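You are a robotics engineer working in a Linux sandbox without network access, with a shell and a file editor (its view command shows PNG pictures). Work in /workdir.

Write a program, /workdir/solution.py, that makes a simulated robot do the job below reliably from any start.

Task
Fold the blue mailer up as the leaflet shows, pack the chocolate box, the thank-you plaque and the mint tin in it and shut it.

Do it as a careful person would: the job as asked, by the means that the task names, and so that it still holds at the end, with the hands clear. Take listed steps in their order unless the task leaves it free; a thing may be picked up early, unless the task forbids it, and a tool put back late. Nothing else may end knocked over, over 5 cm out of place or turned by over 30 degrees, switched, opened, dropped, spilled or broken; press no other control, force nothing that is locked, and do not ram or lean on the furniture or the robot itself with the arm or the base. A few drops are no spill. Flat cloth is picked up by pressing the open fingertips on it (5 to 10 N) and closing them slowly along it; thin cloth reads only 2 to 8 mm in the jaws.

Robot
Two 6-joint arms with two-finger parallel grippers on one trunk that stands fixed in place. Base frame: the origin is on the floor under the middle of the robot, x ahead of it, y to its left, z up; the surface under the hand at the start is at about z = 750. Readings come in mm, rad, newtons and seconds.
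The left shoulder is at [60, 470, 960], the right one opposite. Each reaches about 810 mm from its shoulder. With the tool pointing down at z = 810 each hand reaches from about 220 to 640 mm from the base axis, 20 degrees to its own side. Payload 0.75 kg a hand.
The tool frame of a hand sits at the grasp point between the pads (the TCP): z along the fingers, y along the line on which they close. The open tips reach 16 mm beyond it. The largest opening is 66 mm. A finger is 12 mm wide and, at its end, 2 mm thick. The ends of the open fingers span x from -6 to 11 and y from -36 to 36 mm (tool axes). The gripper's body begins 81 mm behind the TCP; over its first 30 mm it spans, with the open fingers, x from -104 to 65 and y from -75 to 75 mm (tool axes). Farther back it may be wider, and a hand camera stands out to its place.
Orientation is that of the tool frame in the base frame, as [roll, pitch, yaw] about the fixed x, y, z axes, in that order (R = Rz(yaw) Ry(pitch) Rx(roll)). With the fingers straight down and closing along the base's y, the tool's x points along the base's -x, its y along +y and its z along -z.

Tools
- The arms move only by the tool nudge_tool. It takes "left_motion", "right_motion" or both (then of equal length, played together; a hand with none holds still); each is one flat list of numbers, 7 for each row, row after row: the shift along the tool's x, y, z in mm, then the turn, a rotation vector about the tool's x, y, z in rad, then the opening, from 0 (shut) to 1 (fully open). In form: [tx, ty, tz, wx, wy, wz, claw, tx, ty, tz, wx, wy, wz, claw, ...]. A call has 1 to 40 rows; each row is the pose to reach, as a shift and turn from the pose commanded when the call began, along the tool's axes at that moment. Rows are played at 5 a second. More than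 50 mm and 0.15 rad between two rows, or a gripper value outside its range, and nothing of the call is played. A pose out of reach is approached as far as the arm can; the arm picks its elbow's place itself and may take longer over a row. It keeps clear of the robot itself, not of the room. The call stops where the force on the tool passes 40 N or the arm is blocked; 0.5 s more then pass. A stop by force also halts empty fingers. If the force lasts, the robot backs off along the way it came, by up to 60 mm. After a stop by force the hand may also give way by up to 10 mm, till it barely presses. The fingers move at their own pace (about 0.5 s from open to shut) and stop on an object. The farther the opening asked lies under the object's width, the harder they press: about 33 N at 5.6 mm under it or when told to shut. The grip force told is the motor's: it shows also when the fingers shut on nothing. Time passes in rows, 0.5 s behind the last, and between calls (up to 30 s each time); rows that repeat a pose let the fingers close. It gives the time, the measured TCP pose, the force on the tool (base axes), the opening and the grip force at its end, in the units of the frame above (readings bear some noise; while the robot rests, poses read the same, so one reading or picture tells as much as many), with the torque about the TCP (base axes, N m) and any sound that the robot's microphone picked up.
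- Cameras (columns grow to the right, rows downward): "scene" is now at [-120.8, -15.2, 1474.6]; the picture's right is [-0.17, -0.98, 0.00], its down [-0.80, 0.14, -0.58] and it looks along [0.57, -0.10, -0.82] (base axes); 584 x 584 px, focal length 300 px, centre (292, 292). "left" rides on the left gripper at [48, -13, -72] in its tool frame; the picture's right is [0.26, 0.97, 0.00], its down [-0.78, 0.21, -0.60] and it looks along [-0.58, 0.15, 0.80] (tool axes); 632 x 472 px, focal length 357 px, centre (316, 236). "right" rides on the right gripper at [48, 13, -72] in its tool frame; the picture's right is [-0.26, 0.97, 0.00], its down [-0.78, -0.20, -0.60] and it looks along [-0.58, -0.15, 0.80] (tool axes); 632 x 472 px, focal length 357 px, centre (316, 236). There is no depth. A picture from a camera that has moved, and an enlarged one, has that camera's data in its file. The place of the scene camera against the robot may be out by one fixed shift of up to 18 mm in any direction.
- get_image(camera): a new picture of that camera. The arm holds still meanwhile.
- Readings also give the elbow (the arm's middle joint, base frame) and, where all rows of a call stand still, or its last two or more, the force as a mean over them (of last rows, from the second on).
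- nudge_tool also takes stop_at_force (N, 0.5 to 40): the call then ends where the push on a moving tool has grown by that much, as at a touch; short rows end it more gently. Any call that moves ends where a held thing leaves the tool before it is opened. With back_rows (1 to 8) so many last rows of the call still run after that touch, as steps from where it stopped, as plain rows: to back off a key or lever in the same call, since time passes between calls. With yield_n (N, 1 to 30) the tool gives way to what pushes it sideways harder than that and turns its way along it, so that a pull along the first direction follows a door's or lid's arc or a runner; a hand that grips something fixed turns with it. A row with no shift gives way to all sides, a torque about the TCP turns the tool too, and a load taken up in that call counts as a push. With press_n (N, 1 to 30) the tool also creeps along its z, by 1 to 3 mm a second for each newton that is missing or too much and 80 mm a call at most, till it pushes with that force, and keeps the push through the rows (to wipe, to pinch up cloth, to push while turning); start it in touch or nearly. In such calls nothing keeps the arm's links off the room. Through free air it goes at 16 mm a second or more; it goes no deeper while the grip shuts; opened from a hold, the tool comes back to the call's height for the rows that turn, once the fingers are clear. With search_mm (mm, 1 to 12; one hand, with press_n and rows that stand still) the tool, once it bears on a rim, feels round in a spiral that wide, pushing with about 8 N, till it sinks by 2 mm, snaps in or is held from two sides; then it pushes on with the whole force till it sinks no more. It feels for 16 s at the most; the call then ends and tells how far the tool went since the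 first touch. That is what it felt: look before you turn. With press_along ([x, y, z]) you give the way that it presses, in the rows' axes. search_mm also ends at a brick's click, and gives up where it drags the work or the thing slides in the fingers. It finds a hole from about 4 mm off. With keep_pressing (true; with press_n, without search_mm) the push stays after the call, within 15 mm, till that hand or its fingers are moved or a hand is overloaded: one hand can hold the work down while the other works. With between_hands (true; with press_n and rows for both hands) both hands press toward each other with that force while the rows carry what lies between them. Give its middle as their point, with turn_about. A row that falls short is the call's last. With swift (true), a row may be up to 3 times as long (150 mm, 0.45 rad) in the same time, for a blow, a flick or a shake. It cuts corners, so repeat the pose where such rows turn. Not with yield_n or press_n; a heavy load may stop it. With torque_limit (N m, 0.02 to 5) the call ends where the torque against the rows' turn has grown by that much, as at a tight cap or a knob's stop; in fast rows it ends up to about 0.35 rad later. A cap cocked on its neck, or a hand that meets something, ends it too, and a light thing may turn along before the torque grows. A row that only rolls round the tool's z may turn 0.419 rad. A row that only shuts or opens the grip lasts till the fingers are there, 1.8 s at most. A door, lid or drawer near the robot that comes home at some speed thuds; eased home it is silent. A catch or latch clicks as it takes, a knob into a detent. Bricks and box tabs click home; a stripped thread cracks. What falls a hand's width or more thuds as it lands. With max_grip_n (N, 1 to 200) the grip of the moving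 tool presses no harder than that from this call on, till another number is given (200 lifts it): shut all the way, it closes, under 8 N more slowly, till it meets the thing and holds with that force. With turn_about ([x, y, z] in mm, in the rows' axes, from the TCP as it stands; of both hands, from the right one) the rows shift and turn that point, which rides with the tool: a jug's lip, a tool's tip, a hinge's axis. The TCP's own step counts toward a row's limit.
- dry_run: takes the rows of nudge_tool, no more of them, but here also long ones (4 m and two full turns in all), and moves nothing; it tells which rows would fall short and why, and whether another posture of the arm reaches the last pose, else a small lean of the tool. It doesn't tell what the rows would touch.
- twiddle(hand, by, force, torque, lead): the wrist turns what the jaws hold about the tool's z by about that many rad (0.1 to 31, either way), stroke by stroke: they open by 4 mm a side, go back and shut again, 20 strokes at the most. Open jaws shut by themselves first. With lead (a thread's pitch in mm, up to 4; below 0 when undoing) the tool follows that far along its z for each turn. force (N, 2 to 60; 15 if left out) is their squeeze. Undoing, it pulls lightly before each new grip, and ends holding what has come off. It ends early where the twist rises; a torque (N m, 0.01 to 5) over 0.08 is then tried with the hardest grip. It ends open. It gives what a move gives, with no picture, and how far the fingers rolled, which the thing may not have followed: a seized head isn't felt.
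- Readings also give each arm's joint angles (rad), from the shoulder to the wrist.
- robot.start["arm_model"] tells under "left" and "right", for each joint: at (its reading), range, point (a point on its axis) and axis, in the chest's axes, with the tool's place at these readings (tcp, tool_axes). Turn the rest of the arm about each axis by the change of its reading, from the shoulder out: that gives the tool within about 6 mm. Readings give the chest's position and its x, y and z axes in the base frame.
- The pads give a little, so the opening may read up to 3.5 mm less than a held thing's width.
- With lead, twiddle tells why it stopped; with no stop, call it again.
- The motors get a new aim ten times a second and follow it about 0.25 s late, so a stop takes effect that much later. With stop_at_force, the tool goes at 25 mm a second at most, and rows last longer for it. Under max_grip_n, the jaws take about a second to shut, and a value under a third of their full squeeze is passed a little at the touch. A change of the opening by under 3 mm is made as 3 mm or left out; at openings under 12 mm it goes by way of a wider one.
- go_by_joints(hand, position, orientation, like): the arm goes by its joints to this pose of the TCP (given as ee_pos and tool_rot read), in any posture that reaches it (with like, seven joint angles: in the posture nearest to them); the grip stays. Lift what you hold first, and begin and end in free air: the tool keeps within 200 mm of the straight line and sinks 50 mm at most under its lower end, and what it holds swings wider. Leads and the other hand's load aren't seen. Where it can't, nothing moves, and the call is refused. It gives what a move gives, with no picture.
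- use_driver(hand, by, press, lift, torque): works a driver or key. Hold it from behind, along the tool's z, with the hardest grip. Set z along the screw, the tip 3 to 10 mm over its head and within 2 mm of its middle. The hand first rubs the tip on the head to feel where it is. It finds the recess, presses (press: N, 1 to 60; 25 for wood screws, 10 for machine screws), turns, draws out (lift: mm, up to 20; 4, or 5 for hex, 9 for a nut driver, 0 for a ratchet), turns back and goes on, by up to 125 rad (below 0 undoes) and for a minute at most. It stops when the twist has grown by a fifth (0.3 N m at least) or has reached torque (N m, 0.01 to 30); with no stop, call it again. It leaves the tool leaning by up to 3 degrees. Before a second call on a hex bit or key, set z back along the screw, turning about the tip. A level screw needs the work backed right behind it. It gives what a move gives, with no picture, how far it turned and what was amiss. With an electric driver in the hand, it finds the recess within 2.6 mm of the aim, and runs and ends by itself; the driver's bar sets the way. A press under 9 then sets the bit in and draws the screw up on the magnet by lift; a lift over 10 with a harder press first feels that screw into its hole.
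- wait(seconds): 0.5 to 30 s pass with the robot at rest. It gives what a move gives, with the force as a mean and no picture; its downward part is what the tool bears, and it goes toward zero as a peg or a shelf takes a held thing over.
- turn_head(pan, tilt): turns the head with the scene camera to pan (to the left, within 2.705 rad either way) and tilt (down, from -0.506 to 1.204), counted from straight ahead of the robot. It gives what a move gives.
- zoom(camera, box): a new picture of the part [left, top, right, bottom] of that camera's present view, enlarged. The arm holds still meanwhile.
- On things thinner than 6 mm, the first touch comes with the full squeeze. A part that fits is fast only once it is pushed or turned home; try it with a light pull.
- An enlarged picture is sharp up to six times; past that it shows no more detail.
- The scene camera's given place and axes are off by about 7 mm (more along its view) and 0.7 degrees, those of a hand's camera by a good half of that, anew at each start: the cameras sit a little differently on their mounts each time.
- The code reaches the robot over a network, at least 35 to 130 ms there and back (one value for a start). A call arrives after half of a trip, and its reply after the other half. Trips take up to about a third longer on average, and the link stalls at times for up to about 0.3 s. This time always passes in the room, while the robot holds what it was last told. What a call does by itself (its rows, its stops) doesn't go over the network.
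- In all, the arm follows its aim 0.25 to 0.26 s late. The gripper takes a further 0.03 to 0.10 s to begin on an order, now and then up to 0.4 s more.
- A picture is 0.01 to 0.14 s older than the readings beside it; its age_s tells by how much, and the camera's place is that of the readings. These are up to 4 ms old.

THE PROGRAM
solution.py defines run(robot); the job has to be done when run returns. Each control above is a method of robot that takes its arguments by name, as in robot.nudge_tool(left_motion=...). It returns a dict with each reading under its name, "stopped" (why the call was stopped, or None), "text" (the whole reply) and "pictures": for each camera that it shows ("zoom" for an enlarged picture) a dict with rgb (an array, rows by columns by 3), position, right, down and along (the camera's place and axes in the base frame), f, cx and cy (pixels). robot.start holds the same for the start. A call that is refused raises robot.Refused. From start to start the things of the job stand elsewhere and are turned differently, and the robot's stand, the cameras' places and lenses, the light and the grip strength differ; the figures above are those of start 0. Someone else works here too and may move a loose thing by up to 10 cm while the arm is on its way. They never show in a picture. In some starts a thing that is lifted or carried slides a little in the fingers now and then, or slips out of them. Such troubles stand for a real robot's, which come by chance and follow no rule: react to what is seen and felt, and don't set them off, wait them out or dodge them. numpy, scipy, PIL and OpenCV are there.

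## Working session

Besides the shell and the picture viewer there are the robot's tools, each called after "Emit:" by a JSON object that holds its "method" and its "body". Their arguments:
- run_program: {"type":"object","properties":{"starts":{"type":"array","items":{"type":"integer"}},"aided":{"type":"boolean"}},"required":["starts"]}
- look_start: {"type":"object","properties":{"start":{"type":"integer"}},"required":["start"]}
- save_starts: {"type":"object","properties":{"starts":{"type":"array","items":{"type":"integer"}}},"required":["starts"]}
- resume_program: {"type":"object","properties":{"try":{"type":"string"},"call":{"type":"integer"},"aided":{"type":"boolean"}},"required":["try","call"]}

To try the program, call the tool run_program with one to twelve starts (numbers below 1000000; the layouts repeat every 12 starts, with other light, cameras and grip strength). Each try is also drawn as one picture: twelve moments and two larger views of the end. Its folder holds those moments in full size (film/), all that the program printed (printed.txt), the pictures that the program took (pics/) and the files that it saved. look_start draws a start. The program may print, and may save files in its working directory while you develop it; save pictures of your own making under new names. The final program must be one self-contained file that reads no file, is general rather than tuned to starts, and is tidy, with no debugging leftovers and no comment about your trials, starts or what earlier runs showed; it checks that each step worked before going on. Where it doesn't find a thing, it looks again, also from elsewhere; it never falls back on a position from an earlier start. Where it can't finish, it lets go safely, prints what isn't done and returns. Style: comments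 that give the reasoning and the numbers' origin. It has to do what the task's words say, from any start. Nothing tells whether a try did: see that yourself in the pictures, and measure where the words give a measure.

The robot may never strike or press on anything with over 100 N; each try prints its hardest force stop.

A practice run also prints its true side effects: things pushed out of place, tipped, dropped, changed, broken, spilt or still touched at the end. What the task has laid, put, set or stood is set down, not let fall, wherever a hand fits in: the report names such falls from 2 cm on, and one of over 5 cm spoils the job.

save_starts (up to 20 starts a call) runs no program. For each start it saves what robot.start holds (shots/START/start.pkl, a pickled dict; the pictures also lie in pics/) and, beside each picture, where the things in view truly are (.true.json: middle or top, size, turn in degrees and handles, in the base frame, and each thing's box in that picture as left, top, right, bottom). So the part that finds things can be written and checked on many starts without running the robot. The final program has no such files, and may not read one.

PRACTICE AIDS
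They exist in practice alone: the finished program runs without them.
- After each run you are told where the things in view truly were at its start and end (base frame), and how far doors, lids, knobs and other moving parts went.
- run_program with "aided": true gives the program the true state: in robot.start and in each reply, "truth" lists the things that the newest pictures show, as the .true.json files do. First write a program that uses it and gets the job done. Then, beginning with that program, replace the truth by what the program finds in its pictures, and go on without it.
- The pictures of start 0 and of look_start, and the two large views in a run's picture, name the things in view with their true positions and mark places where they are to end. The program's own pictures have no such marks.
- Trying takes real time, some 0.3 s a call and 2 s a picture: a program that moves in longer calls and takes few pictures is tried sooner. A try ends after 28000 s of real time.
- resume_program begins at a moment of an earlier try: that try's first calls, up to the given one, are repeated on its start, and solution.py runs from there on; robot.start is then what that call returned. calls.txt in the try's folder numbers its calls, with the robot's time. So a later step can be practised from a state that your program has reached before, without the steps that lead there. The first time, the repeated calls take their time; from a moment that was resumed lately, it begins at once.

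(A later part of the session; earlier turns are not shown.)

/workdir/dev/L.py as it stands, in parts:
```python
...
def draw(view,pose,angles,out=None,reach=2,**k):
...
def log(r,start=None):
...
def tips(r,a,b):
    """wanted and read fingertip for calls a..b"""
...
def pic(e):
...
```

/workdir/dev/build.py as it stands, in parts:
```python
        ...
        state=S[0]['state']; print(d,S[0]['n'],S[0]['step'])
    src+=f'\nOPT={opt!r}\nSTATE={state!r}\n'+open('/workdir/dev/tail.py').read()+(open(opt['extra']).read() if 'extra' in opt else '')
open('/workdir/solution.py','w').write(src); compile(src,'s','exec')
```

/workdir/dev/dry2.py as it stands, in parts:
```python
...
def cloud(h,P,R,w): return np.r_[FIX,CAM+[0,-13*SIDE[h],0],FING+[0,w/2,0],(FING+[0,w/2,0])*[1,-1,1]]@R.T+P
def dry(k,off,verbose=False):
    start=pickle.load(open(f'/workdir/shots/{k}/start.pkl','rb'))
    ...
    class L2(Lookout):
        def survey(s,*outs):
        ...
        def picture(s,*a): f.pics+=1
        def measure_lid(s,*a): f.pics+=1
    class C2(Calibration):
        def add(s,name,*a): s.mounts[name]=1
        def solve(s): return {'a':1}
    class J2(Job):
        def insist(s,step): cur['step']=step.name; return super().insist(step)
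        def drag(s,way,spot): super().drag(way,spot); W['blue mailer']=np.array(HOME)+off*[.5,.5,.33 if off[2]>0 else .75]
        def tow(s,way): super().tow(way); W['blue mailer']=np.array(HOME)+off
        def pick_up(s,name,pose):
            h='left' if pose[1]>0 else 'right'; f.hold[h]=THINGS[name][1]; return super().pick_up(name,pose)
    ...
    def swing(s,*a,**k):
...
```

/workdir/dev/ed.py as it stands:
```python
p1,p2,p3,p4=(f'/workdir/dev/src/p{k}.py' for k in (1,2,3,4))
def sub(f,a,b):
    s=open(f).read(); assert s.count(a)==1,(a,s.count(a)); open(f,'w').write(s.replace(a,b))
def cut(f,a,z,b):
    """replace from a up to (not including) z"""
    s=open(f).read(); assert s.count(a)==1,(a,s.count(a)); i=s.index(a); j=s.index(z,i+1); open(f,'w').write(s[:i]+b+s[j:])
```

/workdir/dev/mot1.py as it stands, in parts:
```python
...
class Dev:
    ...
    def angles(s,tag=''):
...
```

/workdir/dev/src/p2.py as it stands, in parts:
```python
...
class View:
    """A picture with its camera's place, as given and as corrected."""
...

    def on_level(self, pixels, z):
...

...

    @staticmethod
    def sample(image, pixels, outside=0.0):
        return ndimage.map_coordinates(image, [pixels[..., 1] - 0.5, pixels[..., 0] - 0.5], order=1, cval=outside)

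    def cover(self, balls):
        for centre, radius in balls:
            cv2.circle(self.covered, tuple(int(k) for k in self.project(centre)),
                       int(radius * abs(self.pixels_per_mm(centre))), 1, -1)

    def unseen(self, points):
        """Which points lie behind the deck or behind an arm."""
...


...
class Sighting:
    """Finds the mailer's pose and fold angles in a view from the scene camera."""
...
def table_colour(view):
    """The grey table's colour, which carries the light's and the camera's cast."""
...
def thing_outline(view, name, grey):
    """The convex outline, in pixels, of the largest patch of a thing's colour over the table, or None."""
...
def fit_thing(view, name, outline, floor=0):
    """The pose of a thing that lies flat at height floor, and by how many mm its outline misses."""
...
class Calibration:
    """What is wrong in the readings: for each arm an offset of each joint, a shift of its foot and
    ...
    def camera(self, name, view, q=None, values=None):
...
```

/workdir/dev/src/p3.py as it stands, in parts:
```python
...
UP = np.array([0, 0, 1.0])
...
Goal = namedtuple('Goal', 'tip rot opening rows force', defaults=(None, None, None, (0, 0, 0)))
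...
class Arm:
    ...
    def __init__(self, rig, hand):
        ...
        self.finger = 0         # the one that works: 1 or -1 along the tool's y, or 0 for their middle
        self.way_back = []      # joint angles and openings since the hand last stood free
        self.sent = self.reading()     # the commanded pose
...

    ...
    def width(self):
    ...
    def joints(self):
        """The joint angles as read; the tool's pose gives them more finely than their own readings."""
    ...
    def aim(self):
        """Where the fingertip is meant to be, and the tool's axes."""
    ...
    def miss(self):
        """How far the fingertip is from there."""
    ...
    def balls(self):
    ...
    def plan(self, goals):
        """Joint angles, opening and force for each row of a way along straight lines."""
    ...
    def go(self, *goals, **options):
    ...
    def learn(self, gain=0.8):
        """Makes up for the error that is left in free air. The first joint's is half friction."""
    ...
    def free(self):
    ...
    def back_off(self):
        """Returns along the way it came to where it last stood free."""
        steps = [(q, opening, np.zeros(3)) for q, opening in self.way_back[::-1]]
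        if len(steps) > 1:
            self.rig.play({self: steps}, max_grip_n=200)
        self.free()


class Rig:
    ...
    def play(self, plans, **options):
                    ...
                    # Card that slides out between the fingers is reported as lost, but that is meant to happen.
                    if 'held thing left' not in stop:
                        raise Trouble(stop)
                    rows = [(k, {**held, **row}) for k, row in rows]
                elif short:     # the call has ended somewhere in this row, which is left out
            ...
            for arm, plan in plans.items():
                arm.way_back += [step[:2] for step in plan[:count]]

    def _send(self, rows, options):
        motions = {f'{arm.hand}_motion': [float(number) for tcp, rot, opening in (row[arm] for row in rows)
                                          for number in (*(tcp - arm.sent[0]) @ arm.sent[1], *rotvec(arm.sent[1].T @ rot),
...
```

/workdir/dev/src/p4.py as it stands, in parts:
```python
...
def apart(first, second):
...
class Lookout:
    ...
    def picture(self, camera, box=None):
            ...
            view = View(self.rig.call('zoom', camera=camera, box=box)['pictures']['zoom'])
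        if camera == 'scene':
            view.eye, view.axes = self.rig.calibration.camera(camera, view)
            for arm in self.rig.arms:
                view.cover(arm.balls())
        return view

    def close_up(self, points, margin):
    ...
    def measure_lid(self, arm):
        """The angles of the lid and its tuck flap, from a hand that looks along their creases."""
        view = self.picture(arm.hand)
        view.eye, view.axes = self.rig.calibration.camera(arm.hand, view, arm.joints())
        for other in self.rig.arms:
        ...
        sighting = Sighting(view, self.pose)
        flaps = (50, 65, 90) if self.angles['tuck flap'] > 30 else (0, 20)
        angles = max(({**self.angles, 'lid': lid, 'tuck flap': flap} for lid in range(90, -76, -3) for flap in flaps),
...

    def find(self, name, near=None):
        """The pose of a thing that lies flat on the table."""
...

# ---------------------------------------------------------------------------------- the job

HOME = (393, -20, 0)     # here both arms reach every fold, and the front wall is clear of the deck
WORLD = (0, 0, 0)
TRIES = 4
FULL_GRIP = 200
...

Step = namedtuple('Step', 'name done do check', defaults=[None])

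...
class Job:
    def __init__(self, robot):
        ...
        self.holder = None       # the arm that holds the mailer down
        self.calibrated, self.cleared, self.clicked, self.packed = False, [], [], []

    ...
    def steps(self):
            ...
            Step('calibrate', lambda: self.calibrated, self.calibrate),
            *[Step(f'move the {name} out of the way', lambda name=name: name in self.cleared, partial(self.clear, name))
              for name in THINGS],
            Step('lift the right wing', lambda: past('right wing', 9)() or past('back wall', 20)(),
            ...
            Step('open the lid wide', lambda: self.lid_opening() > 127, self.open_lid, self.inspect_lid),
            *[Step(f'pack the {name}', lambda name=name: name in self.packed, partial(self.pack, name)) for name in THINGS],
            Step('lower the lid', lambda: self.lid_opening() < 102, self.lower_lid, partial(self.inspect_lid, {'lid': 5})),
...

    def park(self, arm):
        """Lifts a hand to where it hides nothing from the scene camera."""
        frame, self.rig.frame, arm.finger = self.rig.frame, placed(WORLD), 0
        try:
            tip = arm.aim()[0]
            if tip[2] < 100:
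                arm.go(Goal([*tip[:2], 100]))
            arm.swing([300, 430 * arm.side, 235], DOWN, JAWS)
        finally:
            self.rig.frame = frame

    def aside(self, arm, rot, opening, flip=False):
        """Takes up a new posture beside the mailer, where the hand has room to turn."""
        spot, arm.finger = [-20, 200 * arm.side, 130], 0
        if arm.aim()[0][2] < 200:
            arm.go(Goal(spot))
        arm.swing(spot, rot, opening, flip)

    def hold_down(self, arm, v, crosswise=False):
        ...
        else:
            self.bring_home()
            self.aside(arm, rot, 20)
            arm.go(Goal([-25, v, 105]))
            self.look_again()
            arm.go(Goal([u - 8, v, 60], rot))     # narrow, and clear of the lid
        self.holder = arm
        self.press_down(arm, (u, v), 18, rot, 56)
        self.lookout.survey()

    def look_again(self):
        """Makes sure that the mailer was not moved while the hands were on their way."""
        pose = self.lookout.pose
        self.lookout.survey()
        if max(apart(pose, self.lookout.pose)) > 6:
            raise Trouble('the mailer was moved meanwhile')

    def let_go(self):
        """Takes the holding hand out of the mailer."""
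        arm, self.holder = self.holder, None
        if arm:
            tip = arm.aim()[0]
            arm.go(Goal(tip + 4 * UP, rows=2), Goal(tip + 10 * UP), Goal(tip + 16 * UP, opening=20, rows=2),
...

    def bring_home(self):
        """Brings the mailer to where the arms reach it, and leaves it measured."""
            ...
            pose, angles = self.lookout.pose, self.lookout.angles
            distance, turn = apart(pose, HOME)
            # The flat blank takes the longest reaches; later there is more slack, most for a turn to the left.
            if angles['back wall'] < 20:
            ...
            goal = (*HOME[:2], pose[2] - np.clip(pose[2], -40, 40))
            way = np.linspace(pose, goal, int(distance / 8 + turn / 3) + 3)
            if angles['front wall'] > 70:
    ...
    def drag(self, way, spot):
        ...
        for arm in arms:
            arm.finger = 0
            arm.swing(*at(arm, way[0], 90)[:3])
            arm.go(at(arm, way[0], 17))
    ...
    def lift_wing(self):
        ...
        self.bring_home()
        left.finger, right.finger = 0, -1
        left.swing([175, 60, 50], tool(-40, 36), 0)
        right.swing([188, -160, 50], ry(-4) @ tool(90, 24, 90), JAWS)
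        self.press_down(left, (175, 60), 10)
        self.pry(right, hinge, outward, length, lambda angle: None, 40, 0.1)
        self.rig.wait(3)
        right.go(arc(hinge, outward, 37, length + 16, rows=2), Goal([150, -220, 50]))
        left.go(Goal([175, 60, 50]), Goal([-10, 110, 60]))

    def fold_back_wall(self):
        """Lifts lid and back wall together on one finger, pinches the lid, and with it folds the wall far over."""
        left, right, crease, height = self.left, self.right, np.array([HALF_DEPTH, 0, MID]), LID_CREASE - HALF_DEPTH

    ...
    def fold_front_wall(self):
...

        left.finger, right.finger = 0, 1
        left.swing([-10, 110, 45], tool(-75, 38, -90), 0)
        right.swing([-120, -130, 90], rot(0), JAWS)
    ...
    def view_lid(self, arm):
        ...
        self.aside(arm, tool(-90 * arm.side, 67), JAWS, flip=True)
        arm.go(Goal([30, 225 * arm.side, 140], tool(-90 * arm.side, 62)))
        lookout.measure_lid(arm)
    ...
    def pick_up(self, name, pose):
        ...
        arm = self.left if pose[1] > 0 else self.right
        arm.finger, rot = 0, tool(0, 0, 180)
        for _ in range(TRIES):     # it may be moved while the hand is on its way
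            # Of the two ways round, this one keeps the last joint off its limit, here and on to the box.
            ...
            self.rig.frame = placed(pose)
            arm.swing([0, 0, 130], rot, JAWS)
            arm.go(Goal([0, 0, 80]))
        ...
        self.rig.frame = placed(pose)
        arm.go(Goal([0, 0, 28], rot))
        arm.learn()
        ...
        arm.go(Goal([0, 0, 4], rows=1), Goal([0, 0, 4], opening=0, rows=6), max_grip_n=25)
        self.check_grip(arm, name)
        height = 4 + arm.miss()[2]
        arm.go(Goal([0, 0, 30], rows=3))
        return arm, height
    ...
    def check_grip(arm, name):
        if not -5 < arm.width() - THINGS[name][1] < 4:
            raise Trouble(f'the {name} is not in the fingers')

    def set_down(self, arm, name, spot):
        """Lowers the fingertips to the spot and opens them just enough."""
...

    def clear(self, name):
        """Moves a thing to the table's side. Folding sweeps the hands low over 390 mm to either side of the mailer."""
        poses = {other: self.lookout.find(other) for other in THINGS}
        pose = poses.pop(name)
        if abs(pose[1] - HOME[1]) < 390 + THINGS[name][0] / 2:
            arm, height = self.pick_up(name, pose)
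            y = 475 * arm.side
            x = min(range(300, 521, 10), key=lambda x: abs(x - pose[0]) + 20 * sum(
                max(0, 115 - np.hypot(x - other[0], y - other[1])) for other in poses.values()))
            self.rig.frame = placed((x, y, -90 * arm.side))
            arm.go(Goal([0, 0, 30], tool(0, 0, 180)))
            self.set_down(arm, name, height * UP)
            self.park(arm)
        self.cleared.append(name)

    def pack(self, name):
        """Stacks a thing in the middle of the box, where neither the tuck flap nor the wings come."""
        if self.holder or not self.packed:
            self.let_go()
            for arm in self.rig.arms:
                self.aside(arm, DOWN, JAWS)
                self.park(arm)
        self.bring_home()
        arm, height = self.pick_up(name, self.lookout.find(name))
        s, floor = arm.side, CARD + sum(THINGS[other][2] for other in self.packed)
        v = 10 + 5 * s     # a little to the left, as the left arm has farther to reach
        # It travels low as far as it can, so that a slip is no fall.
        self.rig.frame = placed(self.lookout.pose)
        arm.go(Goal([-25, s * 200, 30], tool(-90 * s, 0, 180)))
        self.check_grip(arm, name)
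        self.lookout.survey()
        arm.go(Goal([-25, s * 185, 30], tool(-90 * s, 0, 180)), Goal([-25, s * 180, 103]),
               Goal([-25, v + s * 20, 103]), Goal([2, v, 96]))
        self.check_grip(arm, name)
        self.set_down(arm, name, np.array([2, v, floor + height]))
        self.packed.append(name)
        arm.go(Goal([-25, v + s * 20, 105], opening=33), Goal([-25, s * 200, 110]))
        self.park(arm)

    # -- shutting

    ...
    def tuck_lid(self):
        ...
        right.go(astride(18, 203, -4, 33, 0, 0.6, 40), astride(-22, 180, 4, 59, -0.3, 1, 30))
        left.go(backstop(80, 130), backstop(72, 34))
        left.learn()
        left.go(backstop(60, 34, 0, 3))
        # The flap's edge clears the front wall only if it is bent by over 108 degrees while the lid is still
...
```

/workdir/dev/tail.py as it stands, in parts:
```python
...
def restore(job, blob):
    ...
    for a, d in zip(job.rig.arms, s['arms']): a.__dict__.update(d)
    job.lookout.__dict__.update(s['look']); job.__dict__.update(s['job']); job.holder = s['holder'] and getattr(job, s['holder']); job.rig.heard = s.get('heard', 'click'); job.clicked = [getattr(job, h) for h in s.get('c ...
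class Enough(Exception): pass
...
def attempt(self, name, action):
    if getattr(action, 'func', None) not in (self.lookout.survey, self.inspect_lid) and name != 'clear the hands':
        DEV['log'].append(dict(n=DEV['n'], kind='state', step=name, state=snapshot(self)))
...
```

```bash
cd /workdir && cat >> dev/L.py <<'E'
def side(L,s):
    C=Calibration(); C.values=s['values']; C.mounts=s['mounts']
    v=View(pic([e for e in L if e.get('pics') and e['n']==s['n']][0])); v.eye,v.axes=C.camera(s['hand'],v,s['q']); v.cover(s['balls']); return v
E
cat > /tmp/a.py <<'E'
exec(open('dev/L.py').read())
L=log('74/7'); S={s['n']:s for s in L if s['kind']=='side'}
ims=[draw(side(L,S[n]),S[n]['pose'],S[n]['angles'],wire=w)[...,::-1] for n,w in ((487,1),(507,0),(533,1))]
cv2.imwrite('/tmp/m.png',np.hstack(ims)); tips('74/7',488,502)
E
python3 /tmp/a.py
```

```text
489 l [ 80. 170.  60.] miss [-2.3  2.3 -5.2] [ 0.4  0.3 -0.1] F [0. 0. 0.] w 0 0.0
490 r [ -20. -200.  130.] miss [ 0.  -1.7 -3.1] [-0.3  0.3 -0.2] F [0. 0. 0.] w 10 9.9
493 r [-22.  30. 180.] miss [ 0.3 -0.9 -3.2] [-0.4 -0.2  0.3] F [-0.  0. -1.] w 59 58.7
494 l [72. 34. 40.] miss [-5.3 -0.2 -6.4] [ 0.6  0.5 -0.4] F [0. 0. 0.] w 0 0.0
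495 l [60. 34. 40.] miss [ 1.8  2.  -3.5] [0.1 0.5 0.2] F [0. 0. 0.] w 0 0.0
496 r [-48.  30.  97.] miss [ 6.6 -6.9 -5.5] [-1.2 -0.6  0.7] F [ 2.  0. -5.] w 40 41.6
497 r [-12.  30.  82.] miss [12.1 -4.9  7.3] [ 0.4 -1.2 -0.7] F [ 0.  0. -5.] w 62 60.5
498 l [ 85. 190. 110.] miss [ 1.5  1.5 -2.2] [0.3 0.1 0.3] F [0. 0. 0.] w 0 0.0
499 r [-18.  30.  80.] miss [15.1 -5.8  9.5] [ 0.7 -1.9 -0.5] F [ 0.  0. -7.] w 62 61.8
500 l [ 85. 190. 110.] miss [ 0.8  1.8 -0.3] [0.3 0.2 0.1] F [0. 0. 0.] w 0 0.0
500 r [-18.  30.  80.] miss [13.9 -6.3  9.5] [ 0.7 -1.8 -0.3] F [ 0.  0. -7.] w 62 61.8
501 r [   0. -200.  190.] miss [0.1 1.5 1.3] [ 0.3 -0.1 -0.3] F [0. 0. 0.] w 62 61.2
502 l [ 85. 190. 110.] miss [0.4 1.7 1.1] [0.3 0.1 0.2] F [0. 0. 0.] w 0 0.0
502 r [   0. -200.  190.] miss [-1.1  1.4  0.9] [ 0.4  0.  -0.3] F [0. 0. 0.] w 62 61.2
```

View /tmp/m.png

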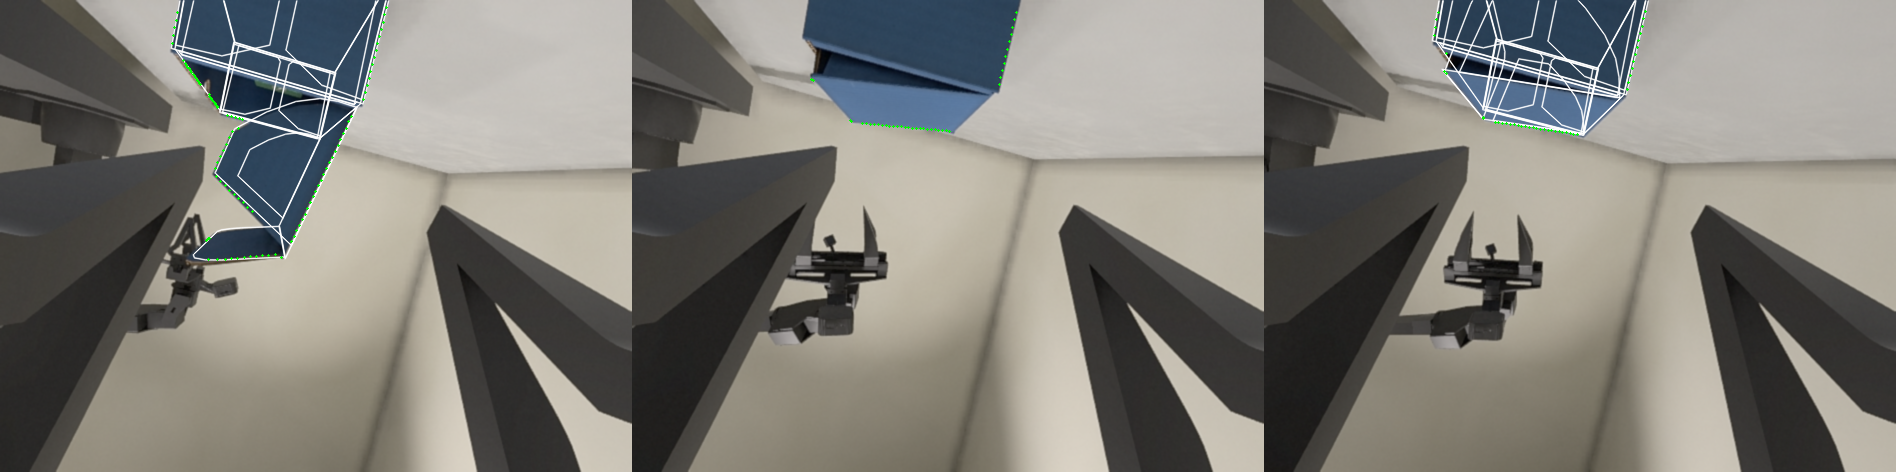

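```bash
cd /workdir && sed -n '/^def table_colour/,/^class Calibration/p' dev/src/p2.py
```

```text
def table_colour(view):
    """The grey table's colour, which carries the light's and the camera's cast."""
    spots = grid(np.arange(240, 560, 10), np.arange(-480, 480, 10), [TABLE])
    pixels = view.project(spots[~view.unseen(spots)])
    colours = np.stack([view.sample(view.rgb[..., k], pixels) for k in range(3)], 1)
    return np.median(colours[(colours[:, 0] > 0.7 * colours[:, 2]) & (colours.sum(1) > 150)], axis=0)


def thing_outline(view, name, grey):
    """The convex outline, in pixels, of the largest patch of a thing's colour over the table, or None."""
    logs = np.log(view.rgb / grey + 0.01)
    tint = np.stack([logs[..., 0] - logs[..., 1], logs[..., 1] - logs[..., 2]], -1)
    mask = np.linalg.norm(tint - TINTS[name], axis=-1) < 0.45 * np.linalg.norm(TINTS[name])
    # Thin fringes and the flutes' brown go; the gaps that the lettering leaves are closed.
    size = int(5 * view.pixels_per_mm(np.array([400, 0, TABLE]))) | 1
    mask = cv2.morphologyEx((mask & (view.rgb.max(2) > 15)).astype(np.uint8), cv2.MORPH_CLOSE, np.ones((3, 3)))
    mask = cv2.morphologyEx(mask, cv2.MORPH_OPEN, cv2.getStructuringElement(cv2.MORPH_ELLIPSE, (size, size)))
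    best = None
    for contour in cv2.findContours(mask, cv2.RETR_EXTERNAL, cv2.CHAIN_APPROX_NONE)[0]:
        spot = view.on_level(contour[:, 0].mean(0, keepdims=True), TABLE + 15)[0]
        area = cv2.contourArea(contour) / view.pixels_per_mm(spot)**2
        if 150 < spot[0] < 750 and abs(spot[1]) < 620 and 400 < area < 12000 and (best is None or area > best[0]):
            best = area, cv2.convexHull(contour)[:, 0] + 0.5


def fit_thing(view, name, outline, floor=0):
    """The pose of a thing that lies flat at height floor, and by how many mm its outline misses."""
    size = np.array(THINGS[name], float)
    corners = grid([-0.5, 0.5], [-0.5, 0.5], [0, 1]) * size + [0, 0, floor]
    ways = np.array([rz(a)[:2, 0] for a in range(0, 360, 5)])
    extent = (outline @ ways.T).max(0)
    middle = view.on_level(outline.mean(0, keepdims=True), TABLE + floor + size[2] / 2)[0]
    scale = view.pixels_per_mm(middle)

    def misfit(pose):
        rot, origin = placed(pose)
        errors = ((view.project(corners @ rot.T + origin) @ ways.T).max(0) - extent) / scale
        return errors - np.clip(errors.mean(), 0, 1 + 1.5 / scale)     # blur takes a little off all round

    guesses = [np.r_[middle[:2], yaw] for yaw in range(0, 180, 30)]
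    pose = min((guess + robust_fit(lambda x: misfit(guess + x), [50, 50, 50], 6) for guess in guesses),
               key=lambda pose: misfit(pose).std())
    return pose, np.sqrt(np.mean(misfit(pose)**2))


# ---------------------------------------------------------------------------------- calibration

class Calibration:
```

```bash
cd /workdir && cat > /tmp/e.py <<'E'
exec(open('dev/ed.py').read())
sub(p4,'''        if camera == 'scene':
            view.eye, view.axes = self.rig.calibration.camera(camera, view)
            for arm in self.rig.arms:
                view.cover(arm.balls())
        return view
''','''        arms = {arm.hand: arm for arm in self.rig.arms}
        if camera == 'scene':
            view.eye, view.axes = self.rig.calibration.camera(camera, view)
        elif camera in self.rig.calibration.mounts:
            view.eye, view.axes = self.rig.calibration.camera(camera, view, arms.pop(camera).joints())
        else:
            return view
        for arm in arms.values():
            view.cover(arm.balls())
        return view
''')
cut(p4,"        view = self.picture(arm.hand)\n        view.eye","        flaps = (50","        sighting = Sighting(self.picture(arm.hand), self.pose)\n")
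cut(p4,"    def find(self, name, near=None):","# ---------------------------------------------------------------------------------- the job",'''    def outlines(self, name, near=None):
        """Looks for a thing, close up with the head turned three ways and then from each hand."""
        for pan in (0, 0.3, -0.3):
            self.face(pan)
            grey = table_colour(self.whole)
            if near is None:
                view = self.close_up(grid([230, 650], [-560, 560], [TABLE]), 0)
                outline = thing_outline(view, name, grey)
                if outline is None:
                    continue
                near = view.on_level(outline.mean(0, keepdims=True), TABLE + 15)[0]
            view, near = self.close_up(placed(near)[1][None], 170), None
            yield view, thing_outline(view, name, grey)
        for view in map(self.picture, HANDS):
            yield view, thing_outline(view, name, table_colour(view))

    def find(self, name, near=None):
        """The pose of a thing that lies flat on the table."""
        for view, outline in self.outlines(name, near):
            if outline is not None:
                pose, misfit = fit_thing(view, name, outline)
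                if misfit < 4:
                    return pose
        raise Trouble(f'the {name} is not to be seen lying flat on the table')

    def in_mailer(self, name):
        rot, origin = placed(self.pose)
        for view, outline in self.outlines(name, self.pose):
            if outline is not None:
                u, v, _ = (view.on_level(outline.mean(0, keepdims=True), TABLE + 40)[0] - origin) @ rot
                return abs(u) < HALF_DEPTH + 10 and abs(v) < HALF_WIDTH
        return False


''')
sub(p2,"    return np.median(colours[(colours[:, 0] > 0.7 * colours[:, 2]) & (colours.sum(1) > 150)], axis=0)",
"""    colours = colours[(colours[:, 0] > 0.7 * colours[:, 2]) & (colours.sum(1) > 150)]
    return np.median(colours, axis=0) if len(colours) else np.full(3, 128.0)""")
sub(p4,"arm.go(Goal([30, 225 * arm.side, 140], tool(-90 * arm.side, 62)))","arm.go(Goal([30, 225 * arm.side, 115], tool(-90 * arm.side, 50)))")
# things
sub(p4,"Step = namedtuple(","""# The hand on a thing, in the thing's frame. The lean brings the box's middle within both arms' reach.
GRASP = tool(0, 7, 180)

Step = namedtuple(""")
sub(p4,"        arm.finger, rot = 0, tool(0, 0, 180)\n        for _ in range(TRIES):     # it may","        arm.finger = 0\n        for _ in range(TRIES):     # it may")
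sub(p4,"arm.swing([0, 0, 130], rot, JAWS)","arm.swing([0, 0, 130], GRASP, JAWS)")
sub(p4,"arm.go(Goal([0, 0, 28], rot))","arm.go(Goal([0, 0, 28], GRASP))")
sub(p4,"arm.go(Goal([0, 0, 30], tool(0, 0, 180)))","arm.go(Goal([0, 0, 30], GRASP))")
sub(p4,'''        self.check_grip(arm, name)
        height = 4 + arm.miss()[2]
''','''        if not -5 < arm.width() - THINGS[name][1] < 4:
            raise Trouble(f'the {name} is not in the fingers')
        arm.laden, height = True, 4 + arm.miss()[2]
''')
cut(p4,"    @staticmethod\n    def check_grip","    def clear(self, name):",'''    @staticmethod
    def set_down(arm, name, spot):
        """Lowers the fingertips to the spot and opens them just enough."""
        arm.go(Goal(spot + 14 * UP))
        arm.learn()
        arm.go(Goal(spot, rows=3, force=-2 * UP))
        arm.laden, arm.way_back = False, []
        arm.go(Goal(spot + UP, opening=THINGS[name][1] + 7, rows=3), Goal([*spot[:2], 100]), max_grip_n=FULL_GRIP)

''')
cut(p4,"    def clear(self, name):","    # -- shutting",'''    def clear(self, name):
        """Moves a thing to the table's side."""
        arm, height = self.pick_up(name, self.places.pop(name))
        y = 475 * arm.side
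        x = min(range(300, 521, 10), key=lambda x: abs(x - self.rig.frame[1][0]) + 20 * sum(
            max(0, 115 - np.hypot(x - other[0], y - other[1])) for other in self.places.values()))
        self.rig.frame = placed((x, y, -90 * arm.side))
        arm.go(Goal([0, 0, 30], GRASP))
        self.set_down(arm, name, height * UP)

    def find_things(self):
        self.places = {}
        self.park_both()
        self.places = {name: self.lookout.find(name) for name in THINGS}

    def out_of_the_way(self, name):
        """Folding sweeps the hands low over 390 mm to either side of the mailer."""
        return name in self.places and abs(self.places[name][1] - HOME[1]) > 390 + THINGS[name][0] / 2

    def pack(self, name):
        """Stacks a thing in the middle of the box, where neither the tuck flap nor the wings come."""
        self.bring_home()
        self.park_both()
        arm, height = self.pick_up(name, self.lookout.find(name))
        s, floor = arm.side, CARD + sum(THINGS[other][2] for other in self.packed)
        # It travels low as far as it can, so that a slip is no fall.
        self.rig.frame = placed(self.lookout.pose)
        arm.go(Goal([-25, s * 200, 30], rz(-90 * s) @ GRASP))
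        self.lookout.survey()
        arm.go(Goal([-25, s * 185, 30], rz(-90 * s) @ GRASP), Goal([-25, s * 180, 103]), Goal([-25, s * 20, 103]), Goal([2, 0, 96]))
        self.set_down(arm, name, np.array([2, 0, floor + height]))
        arm.go(Goal([-25, s * 20, 105], opening=33), Goal([-25, s * 200, 110]))

    def check_packed(self, name):
        self.park_both()
        self.lookout.survey()
        if self.lookout.in_mailer(name):
            self.packed.append(name)

''')
sub(p4,"""            *[Step(f'move the {name} out of the way', lambda name=name: name in self.cleared, partial(self.clear, name))
              for name in THINGS],""","""            Step('find the things', lambda: self.places, self.find_things),
            *[Step(f'move the {name} out of the way', partial(self.out_of_the_way, name), partial(self.clear, name),
                   self.find_things) for name in THINGS],""")
sub(p4,"lambda name=name: name in self.packed, partial(self.pack, name)) for name in THINGS],","partial(self.packed.count, name), partial(self.pack, name),\n                   partial(self.check_packed, name)) for name in THINGS],")
sub(p4,"self.calibrated, self.cleared, self.clicked, self.packed = False, [], [], []","self.calibrated, self.places, self.clicked, self.packed = False, {}, [], []")
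sub(p4,'''        """Moves a thing to the table's side."""
''','''        """Moves a thing to the table's side."""
        if not self.places:
            self.find_things()
''')
cut(p4,"    def park(self, arm):","    def aside(",'''    def park(self, arm):
        """Lifts a hand to where it hides nothing from the scene camera."""
        frame, self.rig.frame, arm.finger = self.rig.frame, placed(WORLD), 0
        try:
            tip, spot = arm.aim()[0], [300, 430 * arm.side, 235]
            if tip[2] < 130:
                arm.go(Goal([*tip[:2], 130]))
            if np.linalg.norm(tip - spot) > 5:
                arm.swing(spot, DOWN, JAWS)
        finally:
            self.rig.frame = frame

    def park_both(self):
        self.let_go()
        for arm in self.rig.arms:
            self.park(arm)

''')
sub(p3,"        self.way_back = []      # joint","        self.laden = False      # whether it carries one of the things\n        self.way_back = []      # joint")
sub(p3,'''                    if 'held thing left' not in stop:
                        raise Trouble(stop)
''','''                    if 'held thing left' not in stop or any(arm.laden for arm in plans):
                        raise Trouble(stop)
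''')
sub(p3,'''        """Returns along the way it came to where it last stood free."""
        steps = [(q, opening, np.zeros(3)) for q, opening in self.way_back[::-1]]
        if len(steps) > 1:
''','''        """Returns along the way it came to where it last stood free, which puts back what it carries."""
        steps = [(q, opening, np.zeros(3)) for q, opening in self.way_back[::-1]]
        dropped, self.laden = self.laden and self.width() < 30, False
        if len(steps) > 1 and not dropped:     # what has dropped may lie on that way
''')
sub(p3,'''                arm.way_back += [step[:2] for step in plan[:count]]
''','''                arm.way_back += [step[:2] for step in plan[:count]]
        if any(arm.laden and arm.width() < 30 for arm in plans):
            raise Trouble('the thing has slipped from the fingers')
''')
# walls
sub(p4,'''        left.finger, right.finger = 0, -1
        left.swing([-43, 35, 45], tool(-12, 39, 90), 0)
        right.go(Goal([150, -175, 35]), fork(0, 92, -150, 55, None, 20), fork(0, 92, -148, 55, 2, 9))
        right.learn(0.7)
        self.press_down(left, (-43, 35), 18)
        right.go(fork(0, 92, -146, 55, 2, 1.5), fork(0, 92, -95, 55, 6, 1.5),
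                 *[fork(*place) for place in ((8, 92, -93, 58), (16, 92, -91, 65), (25, 92, -88, 72), (35, 92, -84, 80),
                                              (45, 93, -80, 82), (55, 93, -80, 82), (65, 93, -80, 82))],
                 *[on_lid(angle, angle, JAWS, ry(-angle) @ UP * 2.5, under=MID) for angle in (80, 92, 105)])
        right.go(on_lid(105, 105, 0, ry(-105) @ UP * 2.5, 5, MID), max_grip_n=FULL_GRIP)
        right.finger = 0
''','''        self.bring_home()
        wall, lid = self.lookout.angles['back wall'], self.lookout.angles['lid']
        left.finger, right.finger = 0, -1
        left.swing([-43, 35, 45], tool(-12, 39, 90), 0)
        if wall < 20:
            right.swing([150, -200, 50], ry(-4) @ tool(90, 24, 90), JAWS)
            right.go(Goal([150, -175, 35]), fork(0, 92, -150, 55, None, 20), fork(0, 92, -148, 55, 2, 9))
            right.learn(0.7)
            self.press_down(left, (-43, 35), 18)
            right.go(fork(0, 92, -146, 55, 2, 1.5), fork(0, 92, -95, 55, 6, 1.5),
                     *[fork(*place) for place in ((8, 92, -93, 58), (16, 92, -91, 65), (25, 92, -88, 72), (35, 92, -84, 80),
                                                  (45, 93, -80, 82), (55, 93, -80, 82), (65, 93, -80, 82))],
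                     *[on_lid(angle, angle, JAWS, ry(-angle) @ UP * 2.5, under=MID) for angle in (80, 92, 105)])
            right.go(on_lid(105, 105, 0, ry(-105) @ UP * 2.5, 5, MID), max_grip_n=FULL_GRIP)
            right.finger = 0
        else:     # it stands half way, and the lid can be pinched where it is
            right.finger, pinch = 0, on_lid(wall, max(wall + lid, 42), 40, (0, 0, 0), None)
            right.swing(pinch.tip - 130 * pinch.rot[:, 2], pinch.rot, 40)
            self.press_down(left, (-43, 35), 18)
            right.go(pinch, pinch._replace(opening=0, rows=5), on_lid(105, 90, 0, (0, 0, 0), None), max_grip_n=FULL_GRIP)
''')
sub(p4,'''        left.finger, right.finger = 0, 1
        left.swing([-10, 110, 45]''','''        self.bring_home()
        left.finger, right.finger = 0, 1
        left.swing([-10, 110, 45]''')
sub(p4,"left.go(backstop(80, 130), backstop(72, 34))","left.go(backstop(80, 130), backstop(72, 24))")
s=open(p4).read().replace('backstop(60, 34','backstop(60, 24'); open(p4,'w').write(s)
t='/workdir/dev/tail.py'
sub(t,"(self.lookout.survey, self.inspect_lid) and name != 'clear the hands':","(self.lookout.survey, self.inspect_lid, self.check_packed) and action != self.inspect_lid and (action != self.find_things or 'find' in name) and name != 'clear the hands':")
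sub(t,"    job.lookout.__dict__.update(s['look']);","    if 'places' not in s['job']: s['job']['places'] = {n: np.array([400, 500., 0]) for n in THINGS}\n    job.lookout.__dict__.update(s['look']);")
d='/workdir/dev/dry2.py'
sub(d,"        def measure_lid(s,*a): f.pics+=1\n","        def measure_lid(s,*a): f.pics+=1\n        def in_mailer(s,*a): f.pics+=1; return True\n")
E
python3 /tmp/e.py && python3 dev/dry2.py && python3 dev/dry2.py 1 0 0 0 | tail -23 | cut -c1-150 | grep -v " ear \| side "
```

```text
0 [13.8  0.   8.9] undone [] 380 calls 3593.0 rows 127 pics
1 [ 6.9 12.   8.9] undone [] 379 calls 3589.0 rows 127 pics
2 [-6.9 12.   8.9] undone [] 379 calls 3557.0 rows 127 pics
3 [-7.8  0.   8.9] undone [] 379 calls 3597.0 rows 127 pics
4 [ -6.9 -12.    8.9] undone [] 379 calls 3578.0 rows 127 pics
5 [  6.9 -12.    8.9] undone [] 379 calls 3561.0 rows 127 pics
6 [12.   6.9 -3.9] undone [] 379 calls 3576.0 rows 127 pics
7 [ 0.  13.8 -3.9] undone [] 379 calls 3582.0 rows 127 pics
8 [-7.8  6.9 -3.9] undone [] 380 calls 3569.0 rows 127 pics
9 [-7.8 -6.9 -3.9] undone [] 379 calls 3553.0 rows 127 pics
10 [ -0.  -13.8  -3.9] undone [] 379 calls 3579.0 rows 127 pics
shut the lid: the left arm would pass a joint limit|11 [12.  -6.9 -3.9] undone [] 373 calls 3451.0 rows 127 pics
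calibrate                          dq 11 q5 23 span 596 hands 87 deck 79 ymax 506 swing 61 LIMl2- 14 LIMr2- 14
move the chocolate box out of the  dq 10 q5 34 span 399 hands 686 deck 183 ymax 605 swing 126
move the thank-you plaque out of t dq 11 q5 21 span 347 hands 707 deck 56 ymax 605 swing 123
move the mint tin out of the way   dq 5 q5 40 span 456 hands 572 deck 195 ymax 605 swing 125
lift the right wing                dq 16 q5 10 span 573 hands 74 deck 105 ymax 494 swing 39 LIMr2- 13 LIMl2- 13
stand up the back wall             dq 10 q5 12 span 527 hands 72 deck 34 ymax 479 swing 38 LIMr2- 15 LIMr6- 17
stand up the front wall            dq 9 q5 21 span 538 hands 24 deck 23 ymax 463 swing 9
fold in the tuck flap              dq 8 q5 11 span 546 hands 121 deck 146 ymax 413 swing 38 LIMl2- 14
fold in the left wing              dq 8 q5 53 span 548 hands 71 deck 93 ymax 442 swing 23 LIMr2- 17 LIMl2- 14 LIMl5- 18
fold in the right wing             dq 12 q5 11 span 580 hands 65 deck 93 ymax 482 swing 23 LIMl2- 14 LIMl2+ 8 LIMr2- 15 LIMr5- 15
pack the chocolate box             dq 13 q5 11 span 581 LIMl2+ 11 hands 149 deck 99 ymax 605 LIMl2- 13 swing 81
pack the thank-you plaque          dq 7 q5 27 span 550 hands 358 deck 66 ymax 605 swing 110
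pack the mint tin                  dq 7 q5 39 span 550 hands 358 deck 132 ymax 605 swing 110
lower the lid                      dq 10 q5 11 span 508 hands 428 deck 85 ymax 518 swing 61
shut the lid                       dq 9 q5 11 span 561 hands 41 deck 130 ymax 527 swing 38 LIMl2- 14 LIMl2+ 5
```

```bash
cd /workdir && cat > /tmp/e.py <<'E'
exec(open('dev/ed.py').read())
sub(p4,"""# The hand on a thing, in the thing's frame. The lean brings the box's middle within both arms' reach.
GRASP = tool(0, 7, 180)

""","")
sub(p4,"WORLD = (0, 0, 0)\n","MIDDLE = (378, 0, 0)     # here both arms reach the middle of the finished box from above\nWORLD = (0, 0, 0)\nGRASP = tool(0, 0, 180)  # the hand on a thing, in the thing's frame\n")
cut(p4,"            distance, turn = apart(pose, HOME)\n","            way = np.linspace(pose, goal",'''            distance, turn = apart(pose, home)
            # The flat blank takes the longest reaches; later there is more slack, most for a turn to the left.
            if angles['back wall'] < 20:
                near = distance < 7 and turn < 3
            elif home == HOME:
                near = distance < 14 and pose[0] > HOME[0] - 8 and -4 < pose[2] < 9
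            elif len(self.packed) < len(THINGS):
                near = distance < 14 and turn < 8
            else:
                near = distance < 35 and -10 < pose[2] < 20
            if near:
                return
            goal = (*home[:2], pose[2] - np.clip(pose[2], -40, 40))
''')
sub(p4,"    def bring_home(self):","    def bring_home(self, home=HOME):")
sub(p4,"        self.bring_home()\n        self.park_both()","        self.bring_home(MIDDLE)\n        self.park_both()")
sub(p4,"        self.bring_home()\n        self.lead_tuck(40, (46","        self.bring_home(MIDDLE)\n        self.lead_tuck(40, (46")
sub(p4,"            self.bring_home()\n            self.tuck_lid()","            self.bring_home(MIDDLE)\n            self.tuck_lid()")
d='/workdir/dev/dry2.py'
sub(d,"super().tow(way); W['blue mailer']=np.array(HOME)+off","super().tow(way); W['blue mailer']=np.r_[way[-1][:2],0]+off*([1,1,1] if way[-1][1]<-5 else [1,1,.85])")
sub(d,"    class J2(Job):\n","    class J2(Job):\n        def shut_lid(s):\n            if SHUT is not None: W['blue mailer']=np.array(MIDDLE)+SHUT\n            super().shut_lid()\n")
sub(d,"def dry(k,off,verbose=False):","def dry(k,off,verbose=False,SHUT=None):")
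E
python3 /tmp/e.py && python3 dev/dry2.py | cut -c1-100 && cat > /tmp/a.py <<'E'
import sys; sys.argv=['x']; __name__='m'
exec(open('dev/dry2.py').read())
for yaw in (-9.9,5,19.9):
    for a in range(0,360,60): dry(1,np.zeros(3),SHUT=np.r_[34.9*rz(a)[:2,0],yaw])
E
python3 /tmp/a.py | cut -c1-70 | cat -n | grep -v "^ *[0-9]*.1 \[0"
```

```text
0 [13.8  0.   8.9] undone [] 379 calls 3609.0 rows 127 pics
1 [ 6.9 12.   8.9] undone [] 380 calls 3595.0 rows 127 pics
2 [-6.9 12.   8.9] undone [] 380 calls 3561.0 rows 127 pics
3 [-7.8  0.   8.9] undone [] 379 calls 3608.0 rows 127 pics
4 [ -6.9 -12.    8.9] undone [] 378 calls 3588.0 rows 127 pics
5 [  6.9 -12.    8.9] undone [] 380 calls 3567.0 rows 127 pics
6 [12.   6.9 -3.9] undone [] 380 calls 3581.0 rows 127 pics
7 [ 0.  13.8 -3.9] undone [] 379 calls 3585.0 rows 127 pics
8 [-7.8  6.9 -3.9] undone [] 379 calls 3584.0 rows 127 pics
9 [-7.8 -6.9 -3.9] undone [] 380 calls 3561.0 rows 127 pics
10 [ -0.  -13.8  -3.9] undone [] 380 calls 3584.0 rows 127 pics
11 [12.  -6.9 -3.9] undone [] 379 calls 3564.0 rows 127 pics
     1	shut the lid: the left arm would pass a joint limit|1 [0. 0. 0.] undon
     6	shut the lid: the left arm would pass a joint limit|1 [0. 0. 0.] undon
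    13	shut the lid: the right arm cannot reach that far|1 [0. 0. 0.] undone 
    14	shut the lid: the right arm cannot reach that far|1 [0. 0. 0.] undone 
```

```bash
cd /workdir && sed -i 's/near = distance < 35 and -10 < pose\[2\] < 20/near = distance < 26 and -5 < pose[2] < 15/' dev/src/p4.py && sed -i 's/(-9.9,5,19.9)/(-4.9,14.9)/; s/34.9/25.9/; s/range(0,360,60)/range(-60,91,30)/' /tmp/a.py && python3 /tmp/a.py | cut -c1-70 | cat -n | grep -v "^ *[0-9]*.1 \[0"; python3 dev/build.py
```

```text
    10	shut the lid: the right arm cannot reach that far|1 [0. 0. 0.] undone 
    11	shut the lid: the right arm cannot reach that far|1 [0. 0. 0.] undone 
```

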